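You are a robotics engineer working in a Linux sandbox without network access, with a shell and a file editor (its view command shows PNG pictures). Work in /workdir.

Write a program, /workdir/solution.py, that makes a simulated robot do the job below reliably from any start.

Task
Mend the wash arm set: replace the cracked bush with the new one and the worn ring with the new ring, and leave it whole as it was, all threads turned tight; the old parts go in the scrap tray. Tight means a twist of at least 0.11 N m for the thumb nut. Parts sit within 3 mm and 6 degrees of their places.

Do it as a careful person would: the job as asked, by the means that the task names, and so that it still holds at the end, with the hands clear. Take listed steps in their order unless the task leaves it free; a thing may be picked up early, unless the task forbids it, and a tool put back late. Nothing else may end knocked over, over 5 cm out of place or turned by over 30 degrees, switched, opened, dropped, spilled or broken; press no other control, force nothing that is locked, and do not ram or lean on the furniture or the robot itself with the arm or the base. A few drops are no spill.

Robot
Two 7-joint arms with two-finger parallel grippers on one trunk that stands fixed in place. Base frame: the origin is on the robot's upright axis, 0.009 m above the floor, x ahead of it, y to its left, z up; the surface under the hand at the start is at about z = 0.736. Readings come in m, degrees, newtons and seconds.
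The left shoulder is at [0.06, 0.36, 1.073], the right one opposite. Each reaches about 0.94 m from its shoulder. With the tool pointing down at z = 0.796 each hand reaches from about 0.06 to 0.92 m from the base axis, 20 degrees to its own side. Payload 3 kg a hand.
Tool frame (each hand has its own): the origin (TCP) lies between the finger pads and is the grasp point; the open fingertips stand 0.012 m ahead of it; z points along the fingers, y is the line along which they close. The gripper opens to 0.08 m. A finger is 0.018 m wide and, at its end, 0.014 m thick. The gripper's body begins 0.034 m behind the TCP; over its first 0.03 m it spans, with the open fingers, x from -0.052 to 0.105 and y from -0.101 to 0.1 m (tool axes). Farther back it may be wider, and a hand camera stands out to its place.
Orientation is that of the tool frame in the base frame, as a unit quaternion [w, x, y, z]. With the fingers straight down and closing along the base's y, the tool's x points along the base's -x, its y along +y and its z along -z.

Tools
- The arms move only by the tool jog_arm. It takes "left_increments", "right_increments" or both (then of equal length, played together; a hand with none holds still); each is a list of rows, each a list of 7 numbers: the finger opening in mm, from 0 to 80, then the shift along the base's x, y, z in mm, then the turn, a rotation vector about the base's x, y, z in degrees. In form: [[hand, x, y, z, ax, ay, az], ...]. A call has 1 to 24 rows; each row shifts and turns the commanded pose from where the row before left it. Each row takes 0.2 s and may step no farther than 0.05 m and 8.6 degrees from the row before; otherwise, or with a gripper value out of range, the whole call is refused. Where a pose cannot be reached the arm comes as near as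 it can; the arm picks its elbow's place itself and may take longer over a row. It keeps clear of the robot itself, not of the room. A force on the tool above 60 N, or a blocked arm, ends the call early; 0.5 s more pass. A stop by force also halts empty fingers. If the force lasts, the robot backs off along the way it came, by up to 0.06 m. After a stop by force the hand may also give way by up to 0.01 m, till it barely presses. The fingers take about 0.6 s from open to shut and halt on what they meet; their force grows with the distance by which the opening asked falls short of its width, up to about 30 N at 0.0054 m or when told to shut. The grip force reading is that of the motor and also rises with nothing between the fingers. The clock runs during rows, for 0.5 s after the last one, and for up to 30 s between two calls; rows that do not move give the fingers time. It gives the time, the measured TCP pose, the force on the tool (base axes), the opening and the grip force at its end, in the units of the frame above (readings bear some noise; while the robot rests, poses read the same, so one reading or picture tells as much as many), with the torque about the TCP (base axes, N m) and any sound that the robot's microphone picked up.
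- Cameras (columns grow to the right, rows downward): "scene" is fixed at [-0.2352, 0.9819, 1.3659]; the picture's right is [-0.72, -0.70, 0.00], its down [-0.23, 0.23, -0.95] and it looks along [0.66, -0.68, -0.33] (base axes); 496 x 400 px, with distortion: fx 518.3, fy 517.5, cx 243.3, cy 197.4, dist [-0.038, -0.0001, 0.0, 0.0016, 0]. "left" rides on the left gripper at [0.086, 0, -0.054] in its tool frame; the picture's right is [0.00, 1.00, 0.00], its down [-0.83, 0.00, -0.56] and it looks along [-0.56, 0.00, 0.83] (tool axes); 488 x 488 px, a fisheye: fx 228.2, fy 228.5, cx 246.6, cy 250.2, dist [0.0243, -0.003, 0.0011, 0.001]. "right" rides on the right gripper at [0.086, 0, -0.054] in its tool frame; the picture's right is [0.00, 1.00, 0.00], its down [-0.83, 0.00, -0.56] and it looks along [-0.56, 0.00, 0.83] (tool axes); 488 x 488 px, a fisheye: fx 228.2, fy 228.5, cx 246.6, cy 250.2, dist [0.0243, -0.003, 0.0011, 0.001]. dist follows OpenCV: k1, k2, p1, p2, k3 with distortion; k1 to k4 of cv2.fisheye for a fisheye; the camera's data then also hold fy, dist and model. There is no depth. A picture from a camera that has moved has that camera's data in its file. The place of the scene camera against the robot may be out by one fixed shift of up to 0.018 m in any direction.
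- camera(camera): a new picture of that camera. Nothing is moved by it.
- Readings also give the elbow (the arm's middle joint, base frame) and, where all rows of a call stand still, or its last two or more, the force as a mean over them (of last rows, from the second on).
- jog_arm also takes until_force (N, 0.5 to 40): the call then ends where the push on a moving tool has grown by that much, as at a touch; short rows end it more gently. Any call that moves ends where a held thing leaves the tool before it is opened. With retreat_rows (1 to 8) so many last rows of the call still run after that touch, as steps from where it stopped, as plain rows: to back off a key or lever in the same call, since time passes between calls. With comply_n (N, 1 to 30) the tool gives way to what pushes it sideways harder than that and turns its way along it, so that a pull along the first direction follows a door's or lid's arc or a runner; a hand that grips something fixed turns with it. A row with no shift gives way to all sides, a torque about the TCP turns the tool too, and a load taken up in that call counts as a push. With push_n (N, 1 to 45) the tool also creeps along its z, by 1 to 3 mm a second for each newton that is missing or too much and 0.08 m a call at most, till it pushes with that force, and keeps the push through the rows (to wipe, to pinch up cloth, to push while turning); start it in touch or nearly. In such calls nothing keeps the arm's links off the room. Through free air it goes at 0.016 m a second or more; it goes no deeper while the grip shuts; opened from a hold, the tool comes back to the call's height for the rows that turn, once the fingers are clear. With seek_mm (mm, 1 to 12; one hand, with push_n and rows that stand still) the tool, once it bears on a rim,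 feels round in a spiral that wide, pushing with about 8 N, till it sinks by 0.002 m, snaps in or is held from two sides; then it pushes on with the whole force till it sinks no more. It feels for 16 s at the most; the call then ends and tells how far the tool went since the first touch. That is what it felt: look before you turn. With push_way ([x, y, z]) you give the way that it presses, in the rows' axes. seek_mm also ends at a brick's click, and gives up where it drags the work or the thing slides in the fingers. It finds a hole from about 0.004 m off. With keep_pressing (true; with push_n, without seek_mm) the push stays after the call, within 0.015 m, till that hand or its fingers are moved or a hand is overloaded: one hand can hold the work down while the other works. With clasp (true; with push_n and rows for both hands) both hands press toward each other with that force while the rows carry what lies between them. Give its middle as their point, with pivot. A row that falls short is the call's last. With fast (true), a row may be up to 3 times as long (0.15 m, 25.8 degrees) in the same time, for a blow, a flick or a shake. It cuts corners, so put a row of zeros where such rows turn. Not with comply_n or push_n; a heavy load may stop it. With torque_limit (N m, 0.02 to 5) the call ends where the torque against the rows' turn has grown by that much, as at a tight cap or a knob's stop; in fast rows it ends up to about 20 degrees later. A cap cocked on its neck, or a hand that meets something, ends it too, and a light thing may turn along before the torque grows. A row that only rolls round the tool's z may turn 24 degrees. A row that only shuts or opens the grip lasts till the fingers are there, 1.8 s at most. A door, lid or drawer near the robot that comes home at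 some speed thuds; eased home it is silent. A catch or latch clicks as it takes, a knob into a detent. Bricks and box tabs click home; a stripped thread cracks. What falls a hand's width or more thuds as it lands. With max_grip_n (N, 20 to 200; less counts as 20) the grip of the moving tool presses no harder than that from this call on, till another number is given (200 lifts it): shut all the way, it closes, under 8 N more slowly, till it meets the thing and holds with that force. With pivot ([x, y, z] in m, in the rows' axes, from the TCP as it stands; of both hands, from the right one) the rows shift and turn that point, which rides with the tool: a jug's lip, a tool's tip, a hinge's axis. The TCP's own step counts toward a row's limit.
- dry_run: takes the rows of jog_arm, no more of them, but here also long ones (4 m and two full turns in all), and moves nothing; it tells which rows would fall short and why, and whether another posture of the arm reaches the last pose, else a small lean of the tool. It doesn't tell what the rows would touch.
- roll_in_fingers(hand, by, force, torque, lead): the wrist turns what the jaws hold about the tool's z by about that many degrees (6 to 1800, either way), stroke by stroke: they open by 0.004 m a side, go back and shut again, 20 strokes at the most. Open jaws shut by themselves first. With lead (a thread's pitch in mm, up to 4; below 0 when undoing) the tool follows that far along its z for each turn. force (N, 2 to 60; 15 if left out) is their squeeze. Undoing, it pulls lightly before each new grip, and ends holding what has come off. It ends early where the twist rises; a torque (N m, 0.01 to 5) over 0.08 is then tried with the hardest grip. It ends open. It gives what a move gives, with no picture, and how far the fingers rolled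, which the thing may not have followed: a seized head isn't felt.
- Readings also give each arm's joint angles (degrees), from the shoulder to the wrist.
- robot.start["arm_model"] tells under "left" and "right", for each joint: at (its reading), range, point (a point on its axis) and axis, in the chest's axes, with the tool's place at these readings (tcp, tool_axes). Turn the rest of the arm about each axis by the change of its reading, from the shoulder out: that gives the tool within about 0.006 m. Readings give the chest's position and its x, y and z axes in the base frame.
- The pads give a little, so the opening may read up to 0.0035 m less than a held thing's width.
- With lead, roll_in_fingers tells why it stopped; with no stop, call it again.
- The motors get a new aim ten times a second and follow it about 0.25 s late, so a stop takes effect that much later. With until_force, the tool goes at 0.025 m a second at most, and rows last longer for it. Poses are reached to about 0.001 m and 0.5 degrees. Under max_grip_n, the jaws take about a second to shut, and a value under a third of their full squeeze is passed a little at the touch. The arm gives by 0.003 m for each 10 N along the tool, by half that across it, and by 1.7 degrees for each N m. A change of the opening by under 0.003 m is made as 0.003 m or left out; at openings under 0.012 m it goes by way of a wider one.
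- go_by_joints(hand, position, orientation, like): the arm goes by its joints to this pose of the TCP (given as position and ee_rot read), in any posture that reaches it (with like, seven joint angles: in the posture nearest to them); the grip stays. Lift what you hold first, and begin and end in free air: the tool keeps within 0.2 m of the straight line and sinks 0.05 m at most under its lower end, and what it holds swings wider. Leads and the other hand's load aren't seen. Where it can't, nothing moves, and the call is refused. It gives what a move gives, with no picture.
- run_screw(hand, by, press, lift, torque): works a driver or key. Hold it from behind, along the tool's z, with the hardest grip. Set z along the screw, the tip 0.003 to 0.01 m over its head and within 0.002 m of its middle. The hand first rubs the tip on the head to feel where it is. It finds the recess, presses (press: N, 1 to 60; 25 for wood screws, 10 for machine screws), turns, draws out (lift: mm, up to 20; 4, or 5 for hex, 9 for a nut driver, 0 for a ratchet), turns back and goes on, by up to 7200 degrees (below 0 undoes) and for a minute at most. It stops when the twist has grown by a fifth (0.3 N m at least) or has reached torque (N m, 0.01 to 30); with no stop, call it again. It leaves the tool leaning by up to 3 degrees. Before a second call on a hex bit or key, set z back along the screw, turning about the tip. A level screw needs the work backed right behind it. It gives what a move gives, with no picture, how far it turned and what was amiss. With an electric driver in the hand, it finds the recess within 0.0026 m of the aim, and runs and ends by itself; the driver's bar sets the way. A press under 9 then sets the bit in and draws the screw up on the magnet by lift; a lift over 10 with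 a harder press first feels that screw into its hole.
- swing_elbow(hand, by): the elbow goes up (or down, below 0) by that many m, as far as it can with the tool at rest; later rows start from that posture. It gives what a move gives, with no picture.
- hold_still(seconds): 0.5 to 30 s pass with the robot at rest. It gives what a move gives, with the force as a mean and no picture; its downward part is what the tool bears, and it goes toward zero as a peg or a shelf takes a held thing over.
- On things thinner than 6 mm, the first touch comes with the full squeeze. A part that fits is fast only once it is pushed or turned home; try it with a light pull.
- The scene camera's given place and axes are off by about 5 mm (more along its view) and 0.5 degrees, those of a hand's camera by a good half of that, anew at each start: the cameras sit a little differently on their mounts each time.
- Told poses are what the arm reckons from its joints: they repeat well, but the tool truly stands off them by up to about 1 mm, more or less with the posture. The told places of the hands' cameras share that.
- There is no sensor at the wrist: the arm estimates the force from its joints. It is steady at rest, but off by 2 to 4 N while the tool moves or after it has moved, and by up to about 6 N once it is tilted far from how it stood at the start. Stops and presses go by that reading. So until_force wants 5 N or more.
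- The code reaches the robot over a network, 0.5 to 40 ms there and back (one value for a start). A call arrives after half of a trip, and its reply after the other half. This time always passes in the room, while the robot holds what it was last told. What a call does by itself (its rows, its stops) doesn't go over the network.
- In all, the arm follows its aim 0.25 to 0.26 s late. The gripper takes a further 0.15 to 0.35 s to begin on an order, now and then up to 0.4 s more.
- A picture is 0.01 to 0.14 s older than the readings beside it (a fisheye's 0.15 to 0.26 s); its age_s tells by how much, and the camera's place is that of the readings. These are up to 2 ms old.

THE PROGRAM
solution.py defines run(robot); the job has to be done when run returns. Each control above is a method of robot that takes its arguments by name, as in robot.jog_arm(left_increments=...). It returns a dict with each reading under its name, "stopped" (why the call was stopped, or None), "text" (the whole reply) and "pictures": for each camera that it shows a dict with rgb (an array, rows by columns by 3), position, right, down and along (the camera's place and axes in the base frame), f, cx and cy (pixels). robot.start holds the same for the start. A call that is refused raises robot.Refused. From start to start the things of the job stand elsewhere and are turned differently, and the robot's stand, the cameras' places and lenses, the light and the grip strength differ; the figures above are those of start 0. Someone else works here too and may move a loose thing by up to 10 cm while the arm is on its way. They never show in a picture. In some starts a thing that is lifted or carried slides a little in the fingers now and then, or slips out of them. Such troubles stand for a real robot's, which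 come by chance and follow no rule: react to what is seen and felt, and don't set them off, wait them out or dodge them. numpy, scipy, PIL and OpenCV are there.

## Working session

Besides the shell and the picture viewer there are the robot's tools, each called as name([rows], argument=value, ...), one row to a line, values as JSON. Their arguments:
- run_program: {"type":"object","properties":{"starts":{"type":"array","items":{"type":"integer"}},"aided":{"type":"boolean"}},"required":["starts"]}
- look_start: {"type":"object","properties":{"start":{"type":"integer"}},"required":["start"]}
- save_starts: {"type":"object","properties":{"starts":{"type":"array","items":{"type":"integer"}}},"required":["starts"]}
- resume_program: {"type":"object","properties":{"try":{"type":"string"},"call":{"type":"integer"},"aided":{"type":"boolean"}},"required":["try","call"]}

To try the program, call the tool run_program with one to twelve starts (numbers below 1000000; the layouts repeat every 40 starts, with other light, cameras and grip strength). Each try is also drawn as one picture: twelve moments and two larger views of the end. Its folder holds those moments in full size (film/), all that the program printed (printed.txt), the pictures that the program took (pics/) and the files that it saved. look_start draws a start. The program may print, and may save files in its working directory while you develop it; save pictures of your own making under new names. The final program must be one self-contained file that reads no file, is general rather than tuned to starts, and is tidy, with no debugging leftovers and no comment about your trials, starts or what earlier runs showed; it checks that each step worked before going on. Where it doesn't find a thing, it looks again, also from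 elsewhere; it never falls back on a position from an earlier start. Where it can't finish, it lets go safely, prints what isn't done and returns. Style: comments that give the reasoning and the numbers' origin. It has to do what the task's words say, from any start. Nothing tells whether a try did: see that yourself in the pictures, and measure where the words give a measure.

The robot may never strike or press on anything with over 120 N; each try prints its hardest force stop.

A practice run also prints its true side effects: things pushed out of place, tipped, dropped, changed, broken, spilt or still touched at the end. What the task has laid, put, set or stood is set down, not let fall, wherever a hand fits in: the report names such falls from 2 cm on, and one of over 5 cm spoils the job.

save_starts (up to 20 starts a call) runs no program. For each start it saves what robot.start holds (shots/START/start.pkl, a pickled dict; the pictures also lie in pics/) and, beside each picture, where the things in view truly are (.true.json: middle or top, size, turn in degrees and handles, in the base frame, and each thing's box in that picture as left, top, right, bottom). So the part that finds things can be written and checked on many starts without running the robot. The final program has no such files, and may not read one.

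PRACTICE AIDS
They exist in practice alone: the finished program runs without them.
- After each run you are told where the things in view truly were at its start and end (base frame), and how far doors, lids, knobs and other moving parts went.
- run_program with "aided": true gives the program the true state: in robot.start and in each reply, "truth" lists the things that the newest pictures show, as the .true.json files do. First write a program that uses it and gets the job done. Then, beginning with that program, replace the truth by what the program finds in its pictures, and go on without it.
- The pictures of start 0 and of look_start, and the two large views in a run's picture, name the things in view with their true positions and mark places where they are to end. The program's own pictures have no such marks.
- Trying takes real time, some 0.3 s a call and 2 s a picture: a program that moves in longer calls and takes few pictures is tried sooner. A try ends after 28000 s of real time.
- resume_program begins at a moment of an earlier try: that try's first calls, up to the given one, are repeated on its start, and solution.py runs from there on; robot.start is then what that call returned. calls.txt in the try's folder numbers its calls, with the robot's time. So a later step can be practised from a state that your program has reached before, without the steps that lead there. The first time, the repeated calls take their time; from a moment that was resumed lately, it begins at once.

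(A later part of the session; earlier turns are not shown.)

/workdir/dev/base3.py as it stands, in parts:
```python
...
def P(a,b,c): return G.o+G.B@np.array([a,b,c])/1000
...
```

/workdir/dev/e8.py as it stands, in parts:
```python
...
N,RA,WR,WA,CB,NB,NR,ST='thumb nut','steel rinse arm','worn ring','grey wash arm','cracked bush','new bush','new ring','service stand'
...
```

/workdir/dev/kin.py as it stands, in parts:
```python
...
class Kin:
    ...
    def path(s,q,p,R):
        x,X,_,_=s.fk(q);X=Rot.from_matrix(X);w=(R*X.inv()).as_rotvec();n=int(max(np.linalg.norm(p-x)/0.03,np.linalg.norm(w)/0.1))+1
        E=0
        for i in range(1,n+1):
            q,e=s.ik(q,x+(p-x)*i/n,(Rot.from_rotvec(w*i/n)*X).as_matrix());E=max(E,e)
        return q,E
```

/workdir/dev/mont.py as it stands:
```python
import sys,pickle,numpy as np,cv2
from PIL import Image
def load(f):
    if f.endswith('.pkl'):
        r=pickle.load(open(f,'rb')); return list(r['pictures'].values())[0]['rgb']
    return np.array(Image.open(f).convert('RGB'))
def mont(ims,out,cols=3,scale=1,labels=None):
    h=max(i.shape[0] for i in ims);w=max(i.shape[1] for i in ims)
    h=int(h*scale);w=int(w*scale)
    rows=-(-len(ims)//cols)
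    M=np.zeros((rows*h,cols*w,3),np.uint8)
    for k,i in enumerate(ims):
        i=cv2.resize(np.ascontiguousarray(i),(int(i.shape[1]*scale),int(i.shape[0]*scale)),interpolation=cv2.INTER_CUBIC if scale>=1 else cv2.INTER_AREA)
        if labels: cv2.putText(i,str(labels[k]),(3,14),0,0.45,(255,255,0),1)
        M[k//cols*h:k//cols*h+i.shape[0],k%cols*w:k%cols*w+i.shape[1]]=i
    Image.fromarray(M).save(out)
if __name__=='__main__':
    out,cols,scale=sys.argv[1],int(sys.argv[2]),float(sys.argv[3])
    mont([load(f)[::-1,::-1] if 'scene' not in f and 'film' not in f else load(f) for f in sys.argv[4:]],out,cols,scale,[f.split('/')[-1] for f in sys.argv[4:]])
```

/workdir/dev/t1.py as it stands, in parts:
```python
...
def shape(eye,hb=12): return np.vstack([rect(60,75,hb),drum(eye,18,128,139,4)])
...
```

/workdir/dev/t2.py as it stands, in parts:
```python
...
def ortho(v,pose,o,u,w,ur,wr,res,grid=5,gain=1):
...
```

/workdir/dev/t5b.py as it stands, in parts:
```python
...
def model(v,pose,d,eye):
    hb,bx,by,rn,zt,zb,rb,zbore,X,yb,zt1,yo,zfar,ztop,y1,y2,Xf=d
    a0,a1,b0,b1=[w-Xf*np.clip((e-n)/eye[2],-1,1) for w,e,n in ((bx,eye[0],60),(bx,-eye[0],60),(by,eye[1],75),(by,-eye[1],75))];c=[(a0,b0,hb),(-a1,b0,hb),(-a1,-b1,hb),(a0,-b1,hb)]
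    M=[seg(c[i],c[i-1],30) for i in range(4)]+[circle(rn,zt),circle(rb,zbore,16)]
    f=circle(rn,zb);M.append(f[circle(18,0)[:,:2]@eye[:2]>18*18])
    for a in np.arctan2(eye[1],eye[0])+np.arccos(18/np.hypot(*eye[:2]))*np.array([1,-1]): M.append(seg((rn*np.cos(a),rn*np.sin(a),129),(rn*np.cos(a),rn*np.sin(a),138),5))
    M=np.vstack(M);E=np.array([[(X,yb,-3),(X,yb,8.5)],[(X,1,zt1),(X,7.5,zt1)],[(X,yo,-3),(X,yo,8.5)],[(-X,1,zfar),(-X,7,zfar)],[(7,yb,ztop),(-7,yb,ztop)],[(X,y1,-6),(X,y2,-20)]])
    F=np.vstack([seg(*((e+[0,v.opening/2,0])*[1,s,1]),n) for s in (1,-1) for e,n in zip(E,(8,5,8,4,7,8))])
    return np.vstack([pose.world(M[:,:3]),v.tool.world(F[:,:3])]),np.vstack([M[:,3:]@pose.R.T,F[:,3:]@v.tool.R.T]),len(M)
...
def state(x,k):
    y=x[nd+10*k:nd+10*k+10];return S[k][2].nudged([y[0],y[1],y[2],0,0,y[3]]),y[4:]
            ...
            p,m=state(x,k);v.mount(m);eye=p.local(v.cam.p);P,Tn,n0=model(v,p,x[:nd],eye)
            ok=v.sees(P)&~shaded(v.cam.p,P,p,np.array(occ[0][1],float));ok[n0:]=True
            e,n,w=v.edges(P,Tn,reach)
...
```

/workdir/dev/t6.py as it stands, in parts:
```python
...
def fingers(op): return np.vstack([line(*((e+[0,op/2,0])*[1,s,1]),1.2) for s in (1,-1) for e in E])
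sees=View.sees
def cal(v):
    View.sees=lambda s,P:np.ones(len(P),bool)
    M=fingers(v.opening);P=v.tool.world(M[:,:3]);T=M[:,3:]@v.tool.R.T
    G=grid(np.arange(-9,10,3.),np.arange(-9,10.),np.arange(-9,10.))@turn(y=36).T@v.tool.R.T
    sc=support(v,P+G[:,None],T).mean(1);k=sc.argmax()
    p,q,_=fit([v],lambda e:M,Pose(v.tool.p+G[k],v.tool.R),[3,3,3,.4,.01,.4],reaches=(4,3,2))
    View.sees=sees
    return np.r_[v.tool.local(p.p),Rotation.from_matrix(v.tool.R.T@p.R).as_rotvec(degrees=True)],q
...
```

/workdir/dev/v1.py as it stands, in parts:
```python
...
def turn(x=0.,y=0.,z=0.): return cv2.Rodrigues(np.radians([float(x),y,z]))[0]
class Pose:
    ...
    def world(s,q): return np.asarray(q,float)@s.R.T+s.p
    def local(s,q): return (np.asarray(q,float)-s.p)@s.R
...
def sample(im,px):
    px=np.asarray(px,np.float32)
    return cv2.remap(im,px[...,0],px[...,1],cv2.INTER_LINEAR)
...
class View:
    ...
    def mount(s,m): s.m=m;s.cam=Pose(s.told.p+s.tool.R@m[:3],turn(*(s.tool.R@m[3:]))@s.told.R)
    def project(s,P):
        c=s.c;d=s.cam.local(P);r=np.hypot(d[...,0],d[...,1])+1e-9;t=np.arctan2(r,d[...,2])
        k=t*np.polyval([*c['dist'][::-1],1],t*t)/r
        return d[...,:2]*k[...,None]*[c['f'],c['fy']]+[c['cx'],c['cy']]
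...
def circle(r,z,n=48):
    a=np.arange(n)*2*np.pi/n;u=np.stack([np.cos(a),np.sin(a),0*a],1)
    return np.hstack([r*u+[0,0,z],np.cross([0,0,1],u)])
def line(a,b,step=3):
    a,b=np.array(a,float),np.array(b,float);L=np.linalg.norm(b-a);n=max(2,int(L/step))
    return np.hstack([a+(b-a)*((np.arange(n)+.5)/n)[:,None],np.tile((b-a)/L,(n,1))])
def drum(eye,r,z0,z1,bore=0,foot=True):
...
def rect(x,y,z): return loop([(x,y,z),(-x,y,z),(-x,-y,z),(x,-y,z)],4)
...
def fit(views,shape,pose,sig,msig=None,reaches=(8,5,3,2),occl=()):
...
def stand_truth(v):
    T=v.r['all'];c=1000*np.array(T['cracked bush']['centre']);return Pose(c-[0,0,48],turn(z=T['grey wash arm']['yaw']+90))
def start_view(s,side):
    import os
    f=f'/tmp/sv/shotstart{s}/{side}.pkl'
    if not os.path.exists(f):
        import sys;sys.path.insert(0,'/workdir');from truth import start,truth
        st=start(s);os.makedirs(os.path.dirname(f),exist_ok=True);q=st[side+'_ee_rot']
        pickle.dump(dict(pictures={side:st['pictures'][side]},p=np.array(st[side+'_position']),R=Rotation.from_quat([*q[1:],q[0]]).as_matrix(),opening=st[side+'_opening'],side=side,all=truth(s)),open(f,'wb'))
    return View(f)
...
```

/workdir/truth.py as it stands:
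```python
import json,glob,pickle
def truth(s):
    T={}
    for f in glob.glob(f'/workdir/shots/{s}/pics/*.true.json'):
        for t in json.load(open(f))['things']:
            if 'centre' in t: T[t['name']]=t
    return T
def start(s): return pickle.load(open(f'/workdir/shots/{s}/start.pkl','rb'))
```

View /tmp/a.png

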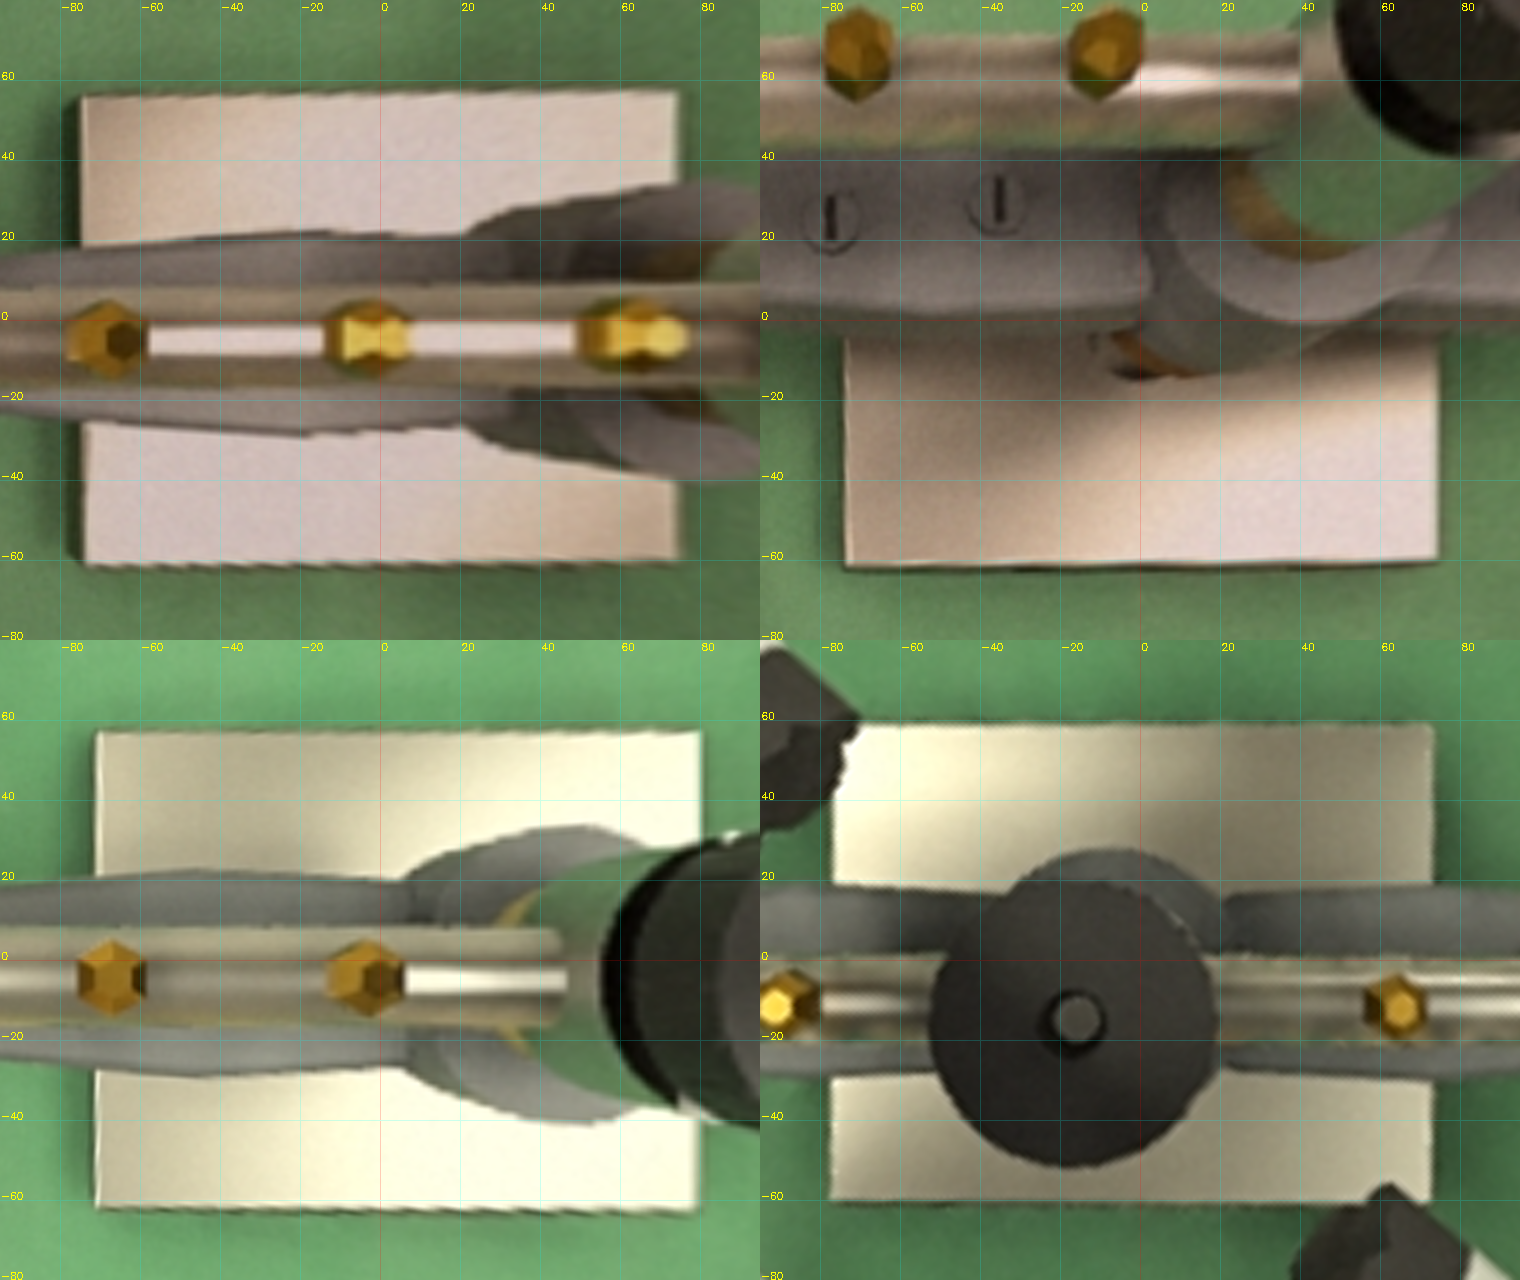

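```bash
cd /workdir/dev && sed -i 's|np.arccos(18/np.hypot(\*eye\[:2\]))|np.arccos(min(1,18/np.hypot(*eye[:2])))|' t5b.py && sed -i "s|ok\[n0:\]=True|ok[n0:]=True;ok[n0-10:n0]\&='lean' not in v.name;ok[184:n0]\&='lean' not in v.name|" t5b.py && cat >> t5b.py <<'EOF'
d=dict(zip(names,x));R=[]
for k,(s,V,T) in enumerate(S):
    p,m=state(x,k)
    for v in V:
        v.mount(m)
        b,qb,_=fit([v],lambda e:rect(d['bx'],d['by'],d['hb']),p,[5,5,5,0,0,3],occl=occ,reaches=(3,2))
        b2,qb,_=fit([v],lambda e:rect(d['bx'],d['by'],d['hb']),p,[5,5,0,0,0,3],occl=occ,reaches=(3,2))
        n,qn,_=fit([v],lambda e:drum(e,18,127,139,4),p,[5,5,5,0,0,0],occl=occ,reaches=(3,2))
        h=Pose(p.p,turn(z=v.tool.yaw));R.append([*h.local(b.p),b.yaw-p.yaw,*h.local(b2.p)[:2],*h.local(n.p)])
R=np.array(R).reshape(8,8,-1);print([v.name[-9:] for v in V]);print(R.mean(0));print(R.std(0))
EOF
python3 t5b.py
```

```text
hb 15.77 1.34
bx 58.82 0.02
by 74.31 0.03
rn 17.95 0.01
zt 139.0 0.01
zb 125.98 0.03
rb 4.06 0.01
zbore 139.13 0.03
X 9.0 0.07
yb 9.2 0.03
zt1 9.03 0.07
yo 14.13 0.04
zfar -5.53 0.05
ztop -4.79 0.06
y1 15.31 0.08
y2 24.85 0.08
Xf -3.51 1.42
[[ 0.69 -0.31  0.29  0.03  0.61 -0.72 -2.46 -0.38  0.06 -0.17]
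 [ 0.33  0.34  0.62  0.46  0.37  2.3  -1.98  0.02  0.04 -0.05]
 [-0.    0.24 -0.79  0.12 -1.33  1.39 -3.96 -0.1   0.15  0.15]
 [-0.25  0.09  0.22 -0.03  0.81  0.95 -0.99  0.12 -0.33 -0.36]
 [-0.28  0.25  0.49  0.26  0.97  1.83 -0.96 -0.48 -0.41  0.01]
 [-0.14 -1.29  0.11 -0.18 -0.37  3.13  1.19  0.12  0.44  0.15]
 [ 0.35  1.37  0.46 -0.31 -0.15 -0.76  0.08 -0.13 -0.4   0.12]
 [-0.68 -0.38 -0.19 -0.26  3.02  3.32 -2.05  0.17 -0.15  0.01]]
[[0.25 0.28 0.23]
 [0.19 0.27 0.32]
 [0.13 0.19 0.33]
 [0.13 0.21 0.41]
 [0.22 0.28 0.22]
 [0.14 0.2  0.32]
 [0.14 0.24 0.28]
 [0.21 0.43 0.35]]
['urvey.pkl', '008_A.pkl', '014_B.pkl', '5_B30.pkl', '017_C.pkl', 'front.pkl', '_side.pkl', '_lean.pkl']
[[-0.33 -0.44 -3.28 -0.21 -1.39 -0.46  0.12  0.06 -0.34]
 [ 0.07 -0.31 -3.49 -0.18 -0.37  0.6   0.07 -0.   -0.11]
 [ 0.14  0.04 -3.56 -0.   -0.1  -0.48  0.03  0.02  0.06]
 [ 0.12  0.01 -3.54  0.   -0.11 -0.51  0.08 -0.   -0.01]
 [ 0.01 -0.19 -3.5  -0.15 -0.44  0.39 -0.4  -0.04  0.24]
 [-0.1  -0.01 -3.03  0.06 -0.27 -0.07  0.26  0.05 -0.3 ]
 [ 0.12 -0.01 -3.17  0.09 -1.2   0.47  0.47 -0.13 -0.19]
 [-0.1   0.03 -2.55 -0.02 -0.08 -0.15  0.19  0.03 -0.17]]
[[0.2  0.43 0.37 0.06 0.2  0.71 0.53 0.19 0.49]
 [0.12 0.26 0.17 0.09 0.11 0.7  0.22 0.11 0.29]
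 [0.14 0.08 0.2  0.06 0.14 0.77 0.21 0.06 0.13]
 [0.16 0.05 0.18 0.06 0.17 0.78 0.24 0.07 0.19]
 [0.28 0.23 0.22 0.14 0.29 0.87 0.34 0.14 0.39]
 [0.12 0.15 0.59 0.06 0.1  0.35 0.3  0.4  0.32]
 [0.22 0.09 0.23 0.08 0.2  0.71 0.35 0.11 0.22]
 [0.29 0.19 0.21 0.09 0.49 0.63 0.24 0.22 0.48]]
```

```bash
cd /workdir/dev && python3 - <<'EOF'
s=open('t5b.py').read()
s=s.replace("a0,a1,b0,b1=[w-Xf*np.clip((e-n)/eye[2],-1,1) for w,e,n in ((bx,eye[0],60),(bx,-eye[0],60),(by,eye[1],75),(by,-eye[1],75))]","a0,a1,b0,b1=bx+Xf,bx-Xf,by,by")
open('t5c.py','w').write(s)
EOF
python3 t5c.py
```

```text
hb 12.47 0.07
bx 58.79 0.02
by 74.29 0.03
rn 17.95 0.01
zt 139.0 0.01
zb 125.98 0.03
rb 4.06 0.01
zbore 139.13 0.03
X 9.01 0.07
yb 9.2 0.03
zt1 9.03 0.07
yo 14.13 0.04
zfar -5.52 0.06
ztop -4.78 0.06
y1 15.32 0.08
y2 24.85 0.08
Xf -0.03 0.02
[[ 0.7  -0.31  0.29  0.03  0.62 -0.73 -2.45 -0.39  0.06 -0.17]
 [ 0.34  0.34  0.62  0.46  0.38  2.31 -1.97  0.03  0.03 -0.04]
 [ 0.01  0.24 -0.8   0.12 -1.32  1.4  -3.95 -0.1   0.14  0.15]
 [-0.24  0.09  0.21 -0.03  0.82  0.95 -0.98  0.11 -0.34 -0.36]
 [-0.27  0.25  0.48  0.26  0.98  1.82 -0.95 -0.49 -0.42  0.01]
 [-0.14 -1.29  0.11 -0.19 -0.36  3.14  1.19  0.12  0.44  0.15]
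 [ 0.36  1.37  0.45 -0.32 -0.13 -0.75  0.08 -0.13 -0.4   0.12]
 [-0.67 -0.38 -0.2  -0.27  3.03  3.33 -2.04  0.17 -0.15  0.02]]
[[0.25 0.28 0.23]
 [0.19 0.27 0.32]
 [0.13 0.19 0.33]
 [0.13 0.2  0.41]
 [0.22 0.28 0.22]
 [0.14 0.2  0.32]
 [0.14 0.25 0.28]
 [0.21 0.43 0.35]]
['urvey.pkl', '008_A.pkl', '014_B.pkl', '5_B30.pkl', '017_C.pkl', 'front.pkl', '_side.pkl', '_lean.pkl']
[[-0.32 -0.43 -0.1  -0.21 -0.35 -0.44  0.1   0.06 -0.33]
 [ 0.05 -0.31 -0.21 -0.18  0.02 -0.31  0.05 -0.01 -0.1 ]
 [ 0.12  0.03 -0.22  0.    0.08  0.03  0.02  0.02  0.07]
 [ 0.11  0.   -0.2   0.    0.07  0.    0.07 -0.    0.  ]
 [-0.   -0.19 -0.22 -0.15 -0.03 -0.18 -0.4  -0.04  0.25]
 [-0.09 -0.02  0.22  0.06 -0.06 -0.01  0.26  0.05 -0.3 ]
 [ 0.1  -0.01  0.16  0.09  0.17 -0.01  0.45 -0.13 -0.17]
 [-0.08  0.03  0.74 -0.03  0.03  0.07  0.2   0.03 -0.16]]
[[0.21 0.43 0.36 0.06 0.2  0.43 0.53 0.19 0.49]
 [0.12 0.26 0.17 0.09 0.1  0.26 0.22 0.11 0.29]
 [0.14 0.09 0.2  0.06 0.13 0.09 0.21 0.06 0.14]
 [0.16 0.05 0.18 0.07 0.16 0.05 0.24 0.07 0.19]
 [0.29 0.23 0.22 0.14 0.28 0.22 0.35 0.14 0.39]
 [0.11 0.17 0.58 0.07 0.12 0.12 0.3  0.39 0.32]
 [0.23 0.09 0.22 0.07 0.25 0.09 0.36 0.11 0.22]
 [0.28 0.19 0.21 0.08 0.27 0.13 0.24 0.22 0.48]]
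```

```bash
cd /workdir/dev && cat > t9.py <<'EOF'
from t2 import *
occ=[(None,[((-19,-151,57),(19,151,78)),((-25,-25,56),(25,25,84)),((-9,-141,100),(9,141,120)),((-18,-18,84),(18,18,120))])]
ims=[]
def get(f):
    v=View(f'../runs/{f}.pkl');v.mount(np.array([-.36,3.14,1.19,.12,.44,.15]));T=stand_truth(View('../runs/011_start28/014_B.pkl'))
    p,q,_=fit([v],lambda e:rect(58.8,74.3,12.4),T,[5,5,5,0,0,3],occl=occ);print(T.local(p.p),q);return v,p
v,p=get('009_start28/020_ringheld');ims.append(ortho(v,p,[0,0,75],[0,1,0],[1,0,0],(-30,160),(-32,32),.125,grid=10))
v,p=get('009_start28/023_wash');ims.append(ortho(v,p,[0,0,75],[0,1,0],[1,0,0],(-30,160),(-25,25),.125,grid=10))
v,p=get('011_start28/014_B');ims.append(ortho(v,p,[0,0,109],[0,1,0],[1,0,0],(-30,160),(-20,20),.125,grid=10))
v,p=get('011_start28/008_A');ims.append(ortho(v,p,[0,0,0],[0,1,0],[0,0,1],(-160,160),(30,135),.21,grid=10)[:,:1520])
from PIL import Image
Image.fromarray(np.vstack(ims)).save('/tmp/a.png')
EOF
python3 t9.py
```

```text
[-0.22  1.22 -0.09] 0.9966578003259637
[0.24 0.38 0.26] 0.9963707832621566
[-0.09 -1.58 -0.35] 0.9968133711935127
[-0.03 -2.06 -0.04] 0.9971176851263257
```

View /tmp/a.png

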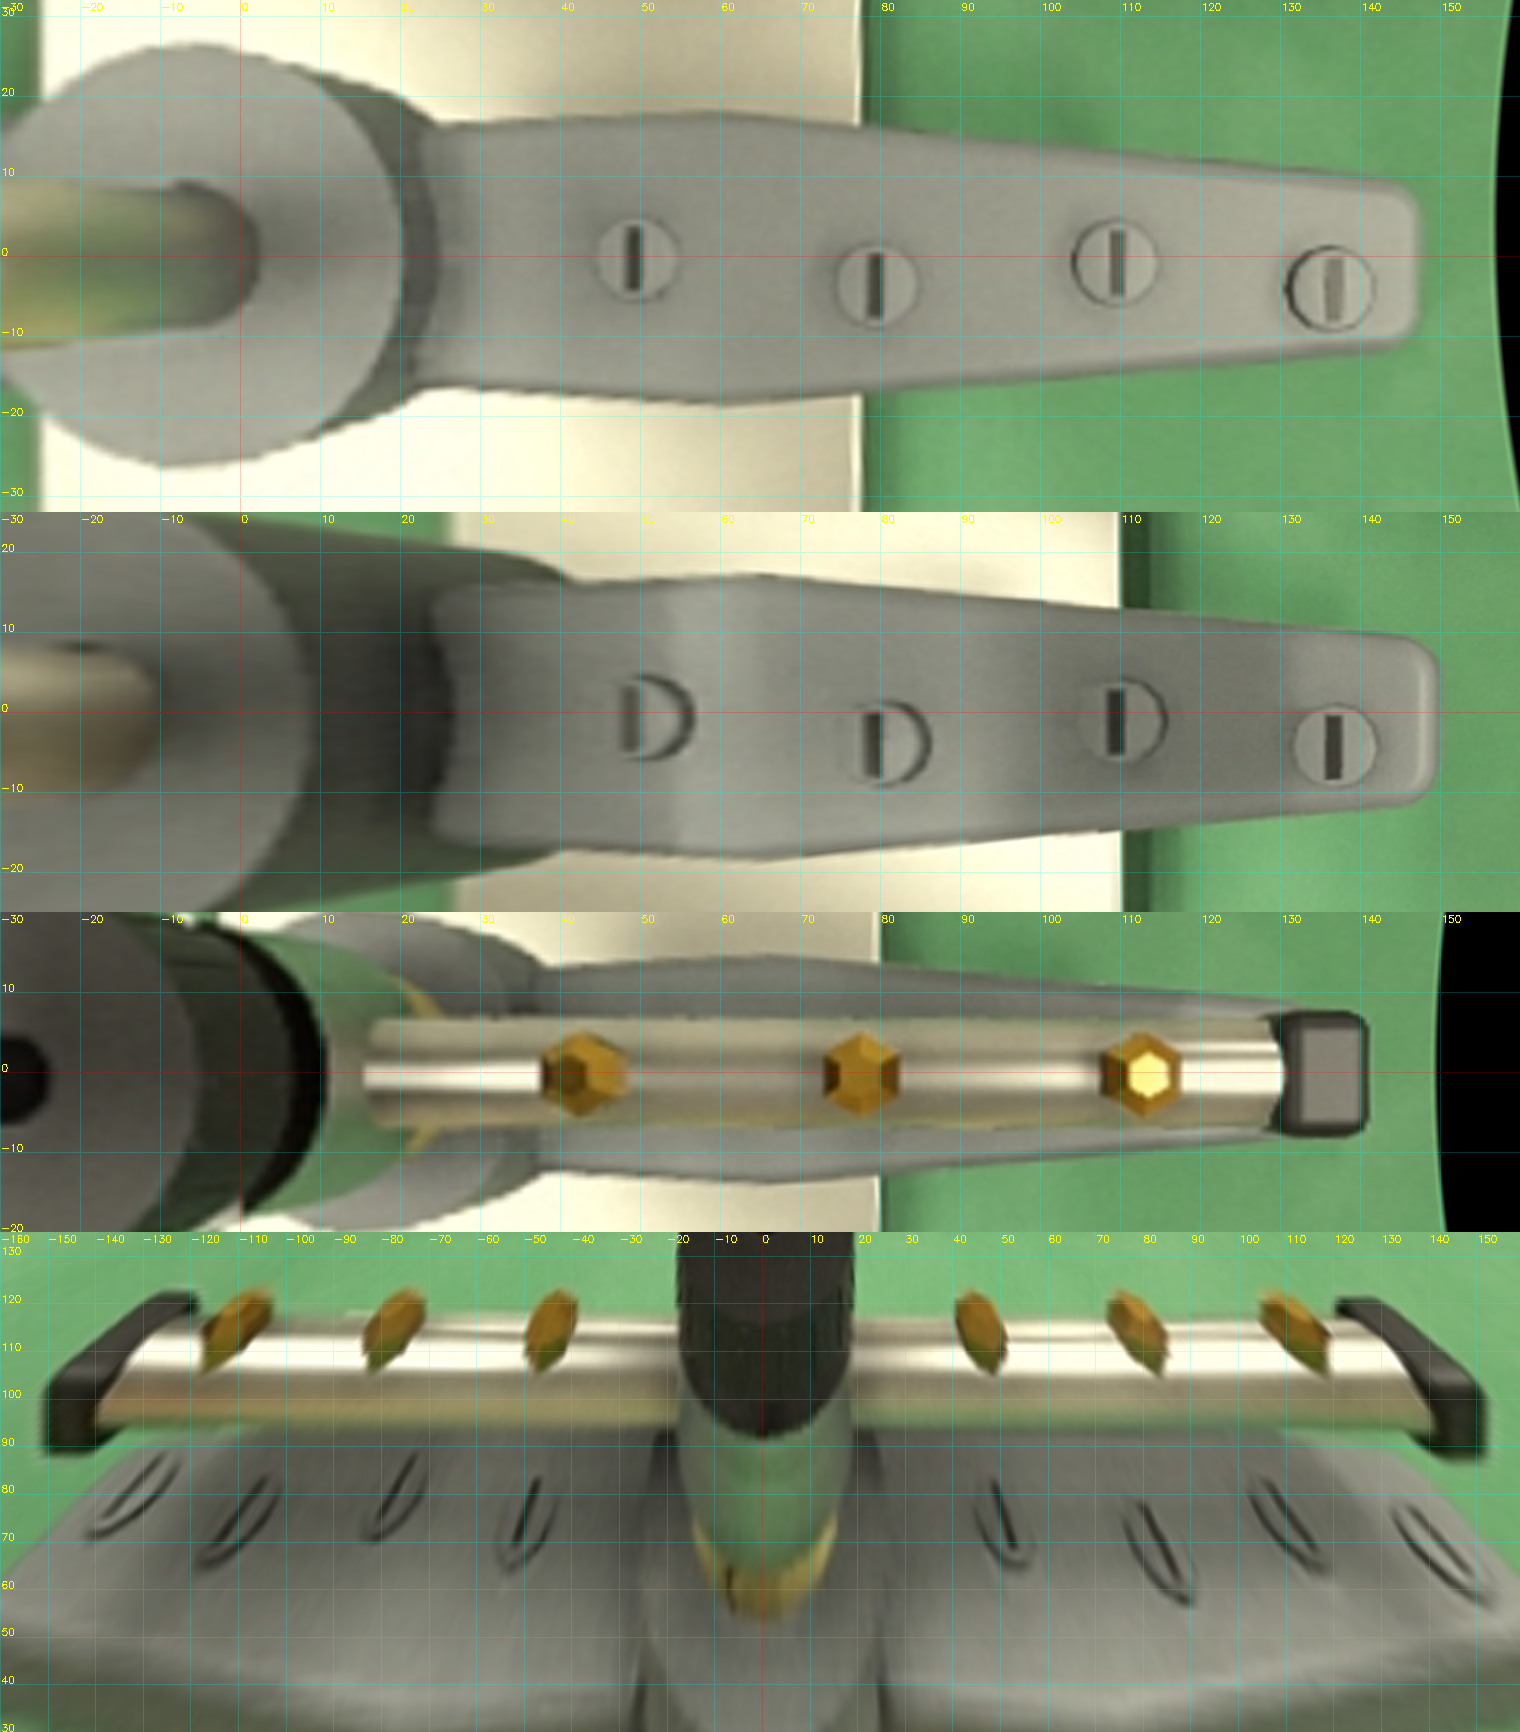

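```bash
cd /workdir/dev && cat > t10.py <<'EOF'
from v1 import *
import t6
t6.E=np.array([[(9,9.2,-4),(9,9.2,8)],[(9,1,9),(9,8,9)],[(9,14.1,-4),(9,14.1,8)],[(-9,1,-5.5),(-9,7,-5.5)],[(7,9.2,-4.8),(-7,9.2,-4.8)],[(9,15.3,-6),(9,24.9,-20)]],float)
D={}
def add(n,v,P,ref):
    ok=v.sees(P)
    if ok.mean()<.8: return
    c=np.median(sample(v.im,v.project(P[ok])[None])[0],0);D.setdefault(n,[]).append([*c,*ref])
def views():
    for s in range(40):
        for k in('left','right'): yield start_view(s,k)
    for f in sorted(glob.glob('../runs/01[01]*/*.pkl')+glob.glob('../runs/009*/*.pkl')):
        if any(k in f for k in('survey','_far','lie','front','_B.','after','park','_bush.','_ring.')): yield View(f)
for v in views():
    try: c,q=t6.cal(v)
    except Exception: continue
    v.mount(np.r_[-c[:3],0,0,0])
    im=v.im[::4,::4].reshape(-1,3);g=(im[:,1]>1.2*im[:,0])&(im[:,1]>1.1*im[:,2])&(im[:,1]>50)
    if g.sum()<100: print(v.name,g.sum());continue
    ref=np.median(im[g],0);T=v.r['all']
    for n,r,z in(('new bush',15,8),('new ring',12,7),('thumb nut',11,9),('scrap tray',25,-11),('cracked bush',15,8),('worn ring',12,7),('grey wash arm',0,0),('steel rinse arm',0,0)):
        if n not in T: continue
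        t=T[n];p=Pose(1000*np.array(t['centre']),turn(z=t['yaw']+90))
        if n in('cracked bush','worn ring') and p.p[2]>770: continue
        if n=='grey wash arm': P=line((-8,60,5),(-8,140,5))[:,:3]
        elif n=='steel rinse arm': P=np.array([(0,y,7) for y in(-111,-78,-45,45,78,111)])
        else: P=circle(r,z)[:,:3]
        add(n,v,p.world(P),ref)
    if 'shot' in v.name or 'start' in v.name[:6] and 'pkl' in v.name and T['cracked bush']['centre'][2]>.78 and T['grey wash arm']['centre'][2]>.79:
        S=stand_truth(v);add('wood',v,S.world(line((-260,-200,-6),(-260,200,-6))[:,:3]),ref);add('board',v,S.world(line((-120,-200,0),(-120,60,0))[:,:3]),ref);add('base',v,S.world(line((-45,-60,12),(-45,60,12))[:,:3]),ref)
pickle.dump(D,open('/tmp/col.pk','wb'))
for n,a in D.items():
    a=np.log(np.array(a)+5);c=a[:,:3];r=a[:,3:];pc=lambda x:np.percentile(x,[0,5,50,95,100])
    print(n.ljust(16),len(a),'r/g',pc(c[:,0]-c[:,1]),'b/g',pc(c[:,2]-c[:,1]));c=c-r+[-.5,0,-.37]
    print('      rel          ','r/g',pc(c[:,0]-c[:,1]),'b/g',pc(c[:,2]-c[:,1]),'g',pc(c[:,1]))
EOF
python3 t10.py
```

```text
new bush         199 r/g [-0.18 -0.05 -0.    0.1   0.14] b/g [-0.16 -0.1  -0.02  0.08  0.1 ]
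      rel           r/g [-0.29 -0.2  -0.12 -0.05 -0.03] b/g [-0.18 -0.14 -0.09 -0.02  0.03] g [0.24 0.28 0.43 0.58 0.62]
new ring         211 r/g [-0.54 -0.48 -0.33 -0.13 -0.01] b/g [-0.38  0.06  0.3   0.5   0.57]
      rel           r/g [-0.64 -0.56 -0.47 -0.31 -0.18] b/g [-0.33  0.01  0.25  0.37  0.45] g [-0.77 -0.4  -0.15  0.06  0.12]
thumb nut        108 r/g [-0.1  -0.06  0.02  0.14  0.18] b/g [-0.2  -0.13 -0.03  0.05  0.08]
      rel           r/g [-0.22 -0.15 -0.1  -0.05 -0.02] b/g [-0.16 -0.15 -0.1  -0.05 -0.02] g [-1.09 -1.02 -0.85 -0.5   0.13]
scrap tray       177 r/g [0.49 0.59 0.73 0.88 0.94] b/g [-0.51 -0.42 -0.13  0.04  0.06]
      rel           r/g [0.39 0.45 0.6  0.72 0.8 ] b/g [-0.47 -0.4  -0.2  -0.04  0.05] g [-1.17 -0.77 -0.46 -0.29 -0.16]
grey wash arm    152 r/g [-0.19 -0.09 -0.03  0.1   0.15] b/g [-0.3  -0.11 -0.01  0.1   0.12]
      rel           r/g [-0.21 -0.18 -0.14 -0.09 -0.07] b/g [-0.31 -0.13 -0.06 -0.02  0.  ] g [-0.58 -0.49 -0.33 -0.19 -0.06]
steel rinse arm  92 r/g [-0.22 -0.08  0.1   0.34  0.38] b/g [-1.22 -1.08 -0.58 -0.31 -0.09]
      rel           r/g [-0.32 -0.22 -0.02  0.16  0.24] b/g [-1.19 -1.11 -0.66 -0.36 -0.26] g [-0.85 -0.64 -0.37 -0.1   0.14]
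wood             183 r/g [0.   0.01 0.11 0.29 0.31] b/g [-0.57 -0.51 -0.29 -0.15 -0.09]
      rel           r/g [-0.17 -0.08 -0.    0.14  0.17] b/g [-0.63 -0.54 -0.36 -0.23 -0.18] g [-0.14 -0.02  0.21  0.43  0.5 ]
board            203 r/g [-0.62 -0.48 -0.39 -0.25 -0.22] b/g [-0.44 -0.41 -0.31 -0.21 -0.19]
      rel           r/g [-0.56 -0.52 -0.51 -0.49 -0.48] b/g [-0.45 -0.39 -0.37 -0.36 -0.36] g [-0.21 -0.14 -0.02  0.05  0.07]
base             206 r/g [-0.14 -0.03  0.03  0.15  0.16] b/g [-0.2  -0.19 -0.07  0.02  0.06]
      rel           r/g [-0.23 -0.13 -0.09 -0.03 -0.01] b/g [-0.23 -0.2  -0.14 -0.08  0.01] g [-0.37 -0.25 -0.07  0.45  0.59]
worn ring        5 r/g [0.07 0.07 0.07 0.08 0.08] b/g [-0.54 -0.54 -0.51 -0.49 -0.49]
      rel           r/g [-0.05 -0.04 -0.03 -0.03 -0.03] b/g [-0.5  -0.5  -0.45 -0.43 -0.43] g [0.09 0.12 0.24 0.26 0.26]
cracked bush     3 r/g [0.2  0.21 0.22 0.24 0.24] b/g [-0.64 -0.64 -0.63 -0.62 -0.61]
      rel           r/g [0.09 0.09 0.12 0.13 0.14] b/g [-0.59 -0.58 -0.58 -0.57 -0.57] g [-0.2  -0.19 -0.08  0.11  0.13]
```

```bash
cd /workdir/dev && python3 -c "
import sys;sys.path.insert(0,'..')
from truth import *
import numpy as np
np.set_printoptions(suppress=True,precision=3,linewidth=200)
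A=[]
for s in range(40):
    T=truth(s);c=np.array(T['cracked bush']['centre']);y=T['grey wash arm']['yaw']+90;a=np.radians(y)
    A.append([s,c[0],c[1],y,np.hypot(c[0]-.06,abs(c[1])-.36),c[0]*np.cos(a)+c[1]*np.sin(a),-c[0]*np.sin(a)+c[1]*np.cos(a)])
A=np.array(A);print(A[np.argsort(-A[:,4])][:14]);print(A.min(0),A.max(0));print(np.sort(A[:,5]));print(np.sort(A[:,6]))
m=start(0)['arm_model']['left'];print(m['range'])
"; grep -h "reach" ../runs/011*/log.txt | cut -c1-300
```

```text
[[ 28.      0.834   0.148  11.      0.803   0.847  -0.014]
 [ 35.      0.793  -0.036  -9.      0.801   0.789   0.088]
 [  9.      0.801  -0.055 -12.      0.801   0.795   0.113]
 [  8.      0.838   0.17    5.      0.801   0.85    0.096]
 [ 17.      0.797   0.052   6.      0.799   0.798  -0.032]
 [ 12.      0.788   0.039  10.      0.796   0.783  -0.098]
 [ 11.      0.805  -0.093 -12.      0.791   0.807   0.076]
 [ 27.      0.793   0.066   1.      0.79    0.794   0.052]
 [  0.      0.771   0.03   12.      0.784   0.76   -0.131]
 [ 25.      0.772  -0.037  14.      0.782   0.74   -0.223]
 [ 34.      0.801  -0.116 -14.      0.78    0.805   0.081]
 [  5.      0.812  -0.161 -12.      0.778   0.828   0.011]
 [ 29.      0.76    0.022  -6.      0.777   0.754   0.101]
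 [ 32.      0.767  -0.038 -10.      0.777   0.762   0.096]]
[  0.      0.683  -0.192 -15.      0.662   0.689  -0.223] [39.     0.838  0.195 14.     0.803  0.85   0.144]
[0.689 0.689 0.699 0.7   0.7   0.704 0.705 0.709 0.716 0.717 0.717 0.719 0.719 0.728 0.728 0.731 0.738 0.74  0.748 0.754 0.76  0.762 0.768 0.771 0.776 0.783 0.789 0.794 0.795 0.796 0.798 0.801 0.803
 0.805 0.807 0.812 0.824 0.828 0.847 0.85 ]
[-0.223 -0.131 -0.098 -0.07  -0.065 -0.046 -0.034 -0.034 -0.033 -0.032 -0.032 -0.022 -0.014 -0.01  -0.001  0.011  0.014  0.015  0.016  0.031  0.034  0.036  0.052  0.053  0.053  0.076  0.081  0.088
  0.092  0.096  0.096  0.1    0.101  0.109  0.112  0.113  0.115  0.116  0.12   0.144]
[[-164.0, 164.0], [-99.0, 99.0], [-164.0, 164.0], [6.0, 174.0], [-164.0, 164.0], [-33.0, 179.0], [-209.0, 119.0]]
```

Create /workdir/dev/sol.py:
```python
"""Mend the wash arm set: swap its cracked bush and worn ring for the new ones.

The set is a stack on the spindle of a loose stand. From the foot up: bush, grey
wash arm, ring, steel rinse arm, thumb nut. The hand nearer to the stand strips the
stack and builds it up again. The other hand fetches and carries what the first
cannot reach; a part changes hands, or grips, by being laid down on the green board.

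Everything is found in the hand cameras, by fitting the edges of a model to the
picture. Nothing is trusted to stay put: each part is looked at right before it is
gripped, and its place in the fingers is measured before it is set down.

Lengths are in mm, angles in degrees and forces in N. The sizes of the things were
measured in calibrated pictures; those of the hand come from the robot's data.
"""
import time
from dataclasses import dataclass, field, replace
from functools import lru_cache
from typing import Callable, NamedTuple

import cv2
import numpy as np
from scipy.spatial.transform import Rotation

CARRY = 166        # TCP over the board in transit: a held part passes 10 over the nut
CLOSE_LOOK = 55    # height over the grip from which a lying part is measured
LEAN = 47          # tool lean at which the palm passes the spindle to reach the bush
MARGIN = 3         # least gap to anything that is not to be touched
TOUCH = 7          # a touch: over the force estimate's error of 2 to 4 N
SETTLE = 0.45      # s: a picture is up to 0.26 s old, and the arm sways a little longer
PITCH = 1.25       # the stud's M8 thread
TIGHT = 0.18       # N m: the 0.11 asked for, and a margin for the wrist's estimate
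STROKE = 264       # one turn of the wrist on the nut, of the 328 that its joint has
ATTEMPTS = 8       # grips that one part may take on its way, changes of hand included

UP = np.array([0.0, 0.0, 1.0])


class Mishap(Exception):
    """A step went wrong in a way that a fresh look and another attempt can mend."""


class Stuck(Exception):
    """The job cannot go on."""


# ---------------------------------------------------------------------------------
# Geometry
# ---------------------------------------------------------------------------------

def turn(x=0.0, y=0.0, z=0.0):
    """The matrix of a rotation vector."""
    return cv2.Rodrigues(np.radians([float(x), y, z]))[0]


def turn_vector(matrix):
    return Rotation.from_matrix(matrix).as_rotvec(degrees=True)


def wrap(angle, period=360):
    return (angle + period / 2) % period - period / 2


def apart(a, b):
    """Horizontal distance."""
    return np.linalg.norm(np.asarray(a)[..., :2] - np.asarray(b)[..., :2], axis=-1)


def grid(*axes):
    return np.stack(np.meshgrid(*axes, indexing="ij"), -1).reshape(-1, len(axes)).astype(float)


class Pose:
    """A frame: its origin p and its axes R."""

    def __init__(self, p=(0, 0, 0), R=np.eye(3)):
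        self.p, self.R = np.array(p, float), R

    def world(self, points):
        return np.asarray(points, float) @ self.R.T + self.p

    def local(self, points):
        return (np.asarray(points, float) - self.p) @ self.R

    def __matmul__(self, other):
        return Pose(self.world(other.p), self.R @ other.R)

    def inverse(self):
        return Pose(-self.p @ self.R, self.R.T)

    def nudged(self, by):
        """Shifted by by[:3] and turned by by[3:], both in its own axes."""
        return self @ Pose(by[:3], turn(*by[3:]))

    @property
    def yaw(self):
        return np.degrees(np.arctan2(-self.R[0, 1], self.R[1, 1]))

    @property
    def tilt(self):
        return np.degrees(np.arccos(min(1, self.R[2, 2])))


def upright(p, yaw):
    return Pose(p, turn(z=yaw))


class Solid(NamedTuple):
    """A box, or the upright cylinder that fills it."""
    low: tuple
    high: tuple
    round: bool = False

    def gap(self, points):
        """How far points stay from it as they come down from above."""
        low, high = np.array(self.low), np.array(self.high)
        off, half = abs(points[:, :2] - (low + high)[:2] / 2), (high - low)[:2] / 2
        beside = np.hypot(*off.T) - half[0] if self.round else (off - half).max(1)
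        return np.maximum(beside, points[:, 2] - high[2]).min()

    def hides(self, eye, points):
        """Which of the points lie behind it."""
        rays = points - eye + 1e-9
        a, b = (self.low - eye) / rays, (self.high - eye) / rays
        enter, leave = np.minimum(a, b).max(-1), np.maximum(a, b).min(-1)
        return (enter < leave) & (0 < leave) & (leave < 0.99)

    def points(self):
        """Points throughout it, closer together than the spindle is thick."""
        if self.round:
            return np.vstack([circle(self.high[0], z, 16)[:, :3] for z in (self.low[2], self.high[2])])
        return grid(*(np.linspace(a, b, int((b - a) / 14) + 2) for a, b in zip(self.low, self.high)))


def block(half_x, half_y, z0, z1):
    return Solid((-half_x, -half_y, z0), (half_x, half_y, z1))


def post(radius, z0, z1):
    return Solid((-radius, -radius, z0), (radius, radius, z1), True)


# ---------------------------------------------------------------------------------
# Models. An outline is an array of edge points, each followed by the edge's
# direction, as seen from an eye. A thing's origin is the middle of its foot, and
# its x runs along its long side.
# ---------------------------------------------------------------------------------

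def line(a, b, step=3.0):
    a, b = np.array(a, float), np.array(b, float)
    length = np.linalg.norm(b - a)
    count = max(2, int(length / step))
    along = (np.arange(count)[:, None] + 0.5) / count
    return np.hstack([a + along * (b - a), np.tile((b - a) / length, (count, 1))])


def circle(radius, z, count=48, x=0):
    angle = np.arange(count) * 2 * np.pi / count
    out = np.column_stack([np.cos(angle), np.sin(angle), np.zeros(count)])
    return np.hstack([radius * out + (x, 0, z), np.cross(UP, out)])


def both_ends(edges):
    """The edges, and the same again half a turn round."""
    edges = np.vstack(edges)
    return np.vstack([edges, edges * (-1, -1, 1, -1, -1, 1)])


def rectangle(x, y, z, step=4):
    return both_ends([line((x, -y, z), (x, y, z), step), line((x, y, z), (-x, y, z), step)])


def grazing(eye, radius, side):
    """Where a ray from the eye grazes a circle round the origin, in the plane."""
    angle = np.arctan2(eye[1], eye[0]) + side * np.arccos(min(1, radius / np.hypot(*eye)))
    return radius * np.array([np.cos(angle), np.sin(angle)])


def drum(eye, radius, z0, z1, bore):
    """An upright cylinder with a bore: its top, its flanks and the near side of its foot."""
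    edges = [circle(radius, z1), circle(bore, z1, 24)]
    if np.hypot(*eye[:2]) > 1.5 * radius:
        foot = circle(radius, z0)
        edges.append(foot[foot[:, :2] @ eye[:2] > radius ** 2])
        for side in (1, -1):
            flank = grazing(eye[:2], radius, side)
            edges.append(line((*flank, z0), (*flank, z1), 2))
    return np.vstack(edges)


def rod(eye, stations, z0, z1, rounding):
    """Both flanks of a level bar with rounded corners; stations are (x, half width)."""
    edges = []
    for side in (1, -1):
        ends = []
        for x, half in stations:
            z = z0 + rounding if side * eye[1] > half else z1 - rounding
            corner = np.array([side * (half - rounding), z])
            ends.append((x, *(corner + grazing(eye[1:] - corner, rounding, -side))))
        edges += [line(a, b, 4) for a, b in zip(ends, ends[1:])]
    return np.vstack(edges)


def wash_arm_outline(eye):
    blade = [rod(eye, [(26, 17.2), (60, 19), (144, 11.4)], 2, 19.5, 4),
             line((149.6, -7, 15), (149.6, 7, 15), 1.2)]
    for x, y in ((50, 0), (80, 3), (110, 0), (135, 3)):     # the nozzles' slots
        blade += [line((x + side, y - 3, 21), (x + side, y + 3, 21), 2) for side in (1, -1)]
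    return np.vstack([both_ends(blade), drum(eye, 25, 0, 28, 9)])


def rinse_arm_outline(eye):
    half = [rod(eye, [(20, 7), (128, 7)], 1.5, 15.5, 7),
            rod(eye, [(131, 8), (139, 8)], 0.5, 16.5, 2),
            line((140, -6, 14.5), (140, 6, 14.5), 1.2)]
    half += [circle(5, 14.5, 12, x) for x in (45, 78, 111)]  # the brass nozzles
    return np.vstack([both_ends(half), drum(eye, 18, 0, 22, 9)])


def finger_outline(opening):
    """The black pads and white fingers as the hand's own camera sees them, in tool axes."""
    ends = np.array([[(9, 9.2, -4), (9, 9.2, 8)], [(9, 14.1, -4), (9, 14.1, 8)],
                     [(9, 1, 9), (9, 8, 9)], [(-9, 1, -5.5), (-9, 7, -5.5)],
                     [(7, 9.2, -4.8), (-7, 9.2, -4.8)], [(9, 15.3, -6), (9, 24.9, -20)]])
    ends[..., 1] += opening / 2
    return np.vstack([line(*(pair * (1, side, 1)), 1.2) for pair in ends for side in (1, -1)])


def hand_solids(opening):
    """In tool axes: palm, wrist, the box opposite the camera, and the splayed fingers."""
    solids = [block(20, 102, -100, -33), block(45, 45, -200, -100),
              Solid((-53, -18, -100), (-20, 18, -44))]
    for side in (1, -1):
        for inner, outer, z0, z1 in ((0, 14.5, -5, 12), (3, 21, -14, -5), (9, 28, -33, -14)):
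            y0, y1 = sorted(side * (opening / 2 + y) for y in (inner, outer))
            solids.append(Solid((-10, y0, z0), (10, y1, z1)))
    return solids


@lru_cache
def hand_points(opening):
    camera = Solid((20, -24, -100), (112, 24, -46))
    return np.vstack([solid.points() for solid in hand_solids(opening) + [camera]])


@dataclass(eq=False)
class Thing:
    name: str
    outline: Callable
    solids: list
    patch: np.ndarray     # level points on its upper side that show its colour
    colour: tuple         # logs of red to green, blue to green and green to the board's
    long: bool = True     # whether its yaw matters
    pose: Pose = field(default=None, kw_only=True)


@dataclass(eq=False)
class Part(Thing):
    width: float = 0      # between the jaws
    seat: float = 0       # its foot over the board when it sits on the spindle
    grip: float = 16      # TCP over its foot: the fingertips, 12 lower, stay off the board
    back: float = 0       # TCP from its bore, towards the camera
    lean: float = 0       # of the tool, at the spindle

    @property
    def height(self):
        return max(solid.high[2] for solid in self.solids)


def round_part(name, colour, radius, height, bore=9, neck=0, **handling):
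    return Part(name, lambda eye: drum(eye, radius, neck, height, bore), [post(radius, 0, height)],
                circle((radius + bore) / 2, height, 16)[:, :3], colour, False, 2 * radius, **handling)


def make_bush(name, colour):
    return round_part(name, colour, 21, 16, seat=40, grip=16.5, lean=LEAN)


def make_ring(name, colour):
    # Any lower, and the palm would stand on the stud while the ring is in its seat.
    return round_part(name, colour, 15, 14, seat=84, grip=16.5)


def make_nut():
    return round_part("thumb nut", (0.02, -0.02, -0.75), 18, 18, bore=4, neck=5, seat=121)


def make_wash_arm():
    # Its hub sits too deep for the fingers, so it is held by a blade, so far out
    # that the box on the hand's back passes the spindle by 8.
    patch = both_ends([line((30, y, 17), (140, y, 17), 12) for y in (-8, 8)])[:, :3]
    return Part("grey wash arm", wash_arm_outline, [post(25, 0, 28), block(150, 19, 2, 22)], patch,
                (-0.03, 0.02, -0.3), width=38, seat=56, grip=14.5, back=69)


def make_rinse_arm():
    # Steel mirrors whatever is round it; only the brass nozzles have a colour of their own.
    patch = both_ends([circle(2, 15, 4, x) for x in (45, 78, 111)])[:, :3]
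    return Part("steel rinse arm", rinse_arm_outline, [post(18, 0, 22), block(140, 8, 0, 21)], patch,
                (0.15, -0.65, -0.35), width=36, seat=98, grip=15)


def make_stand():
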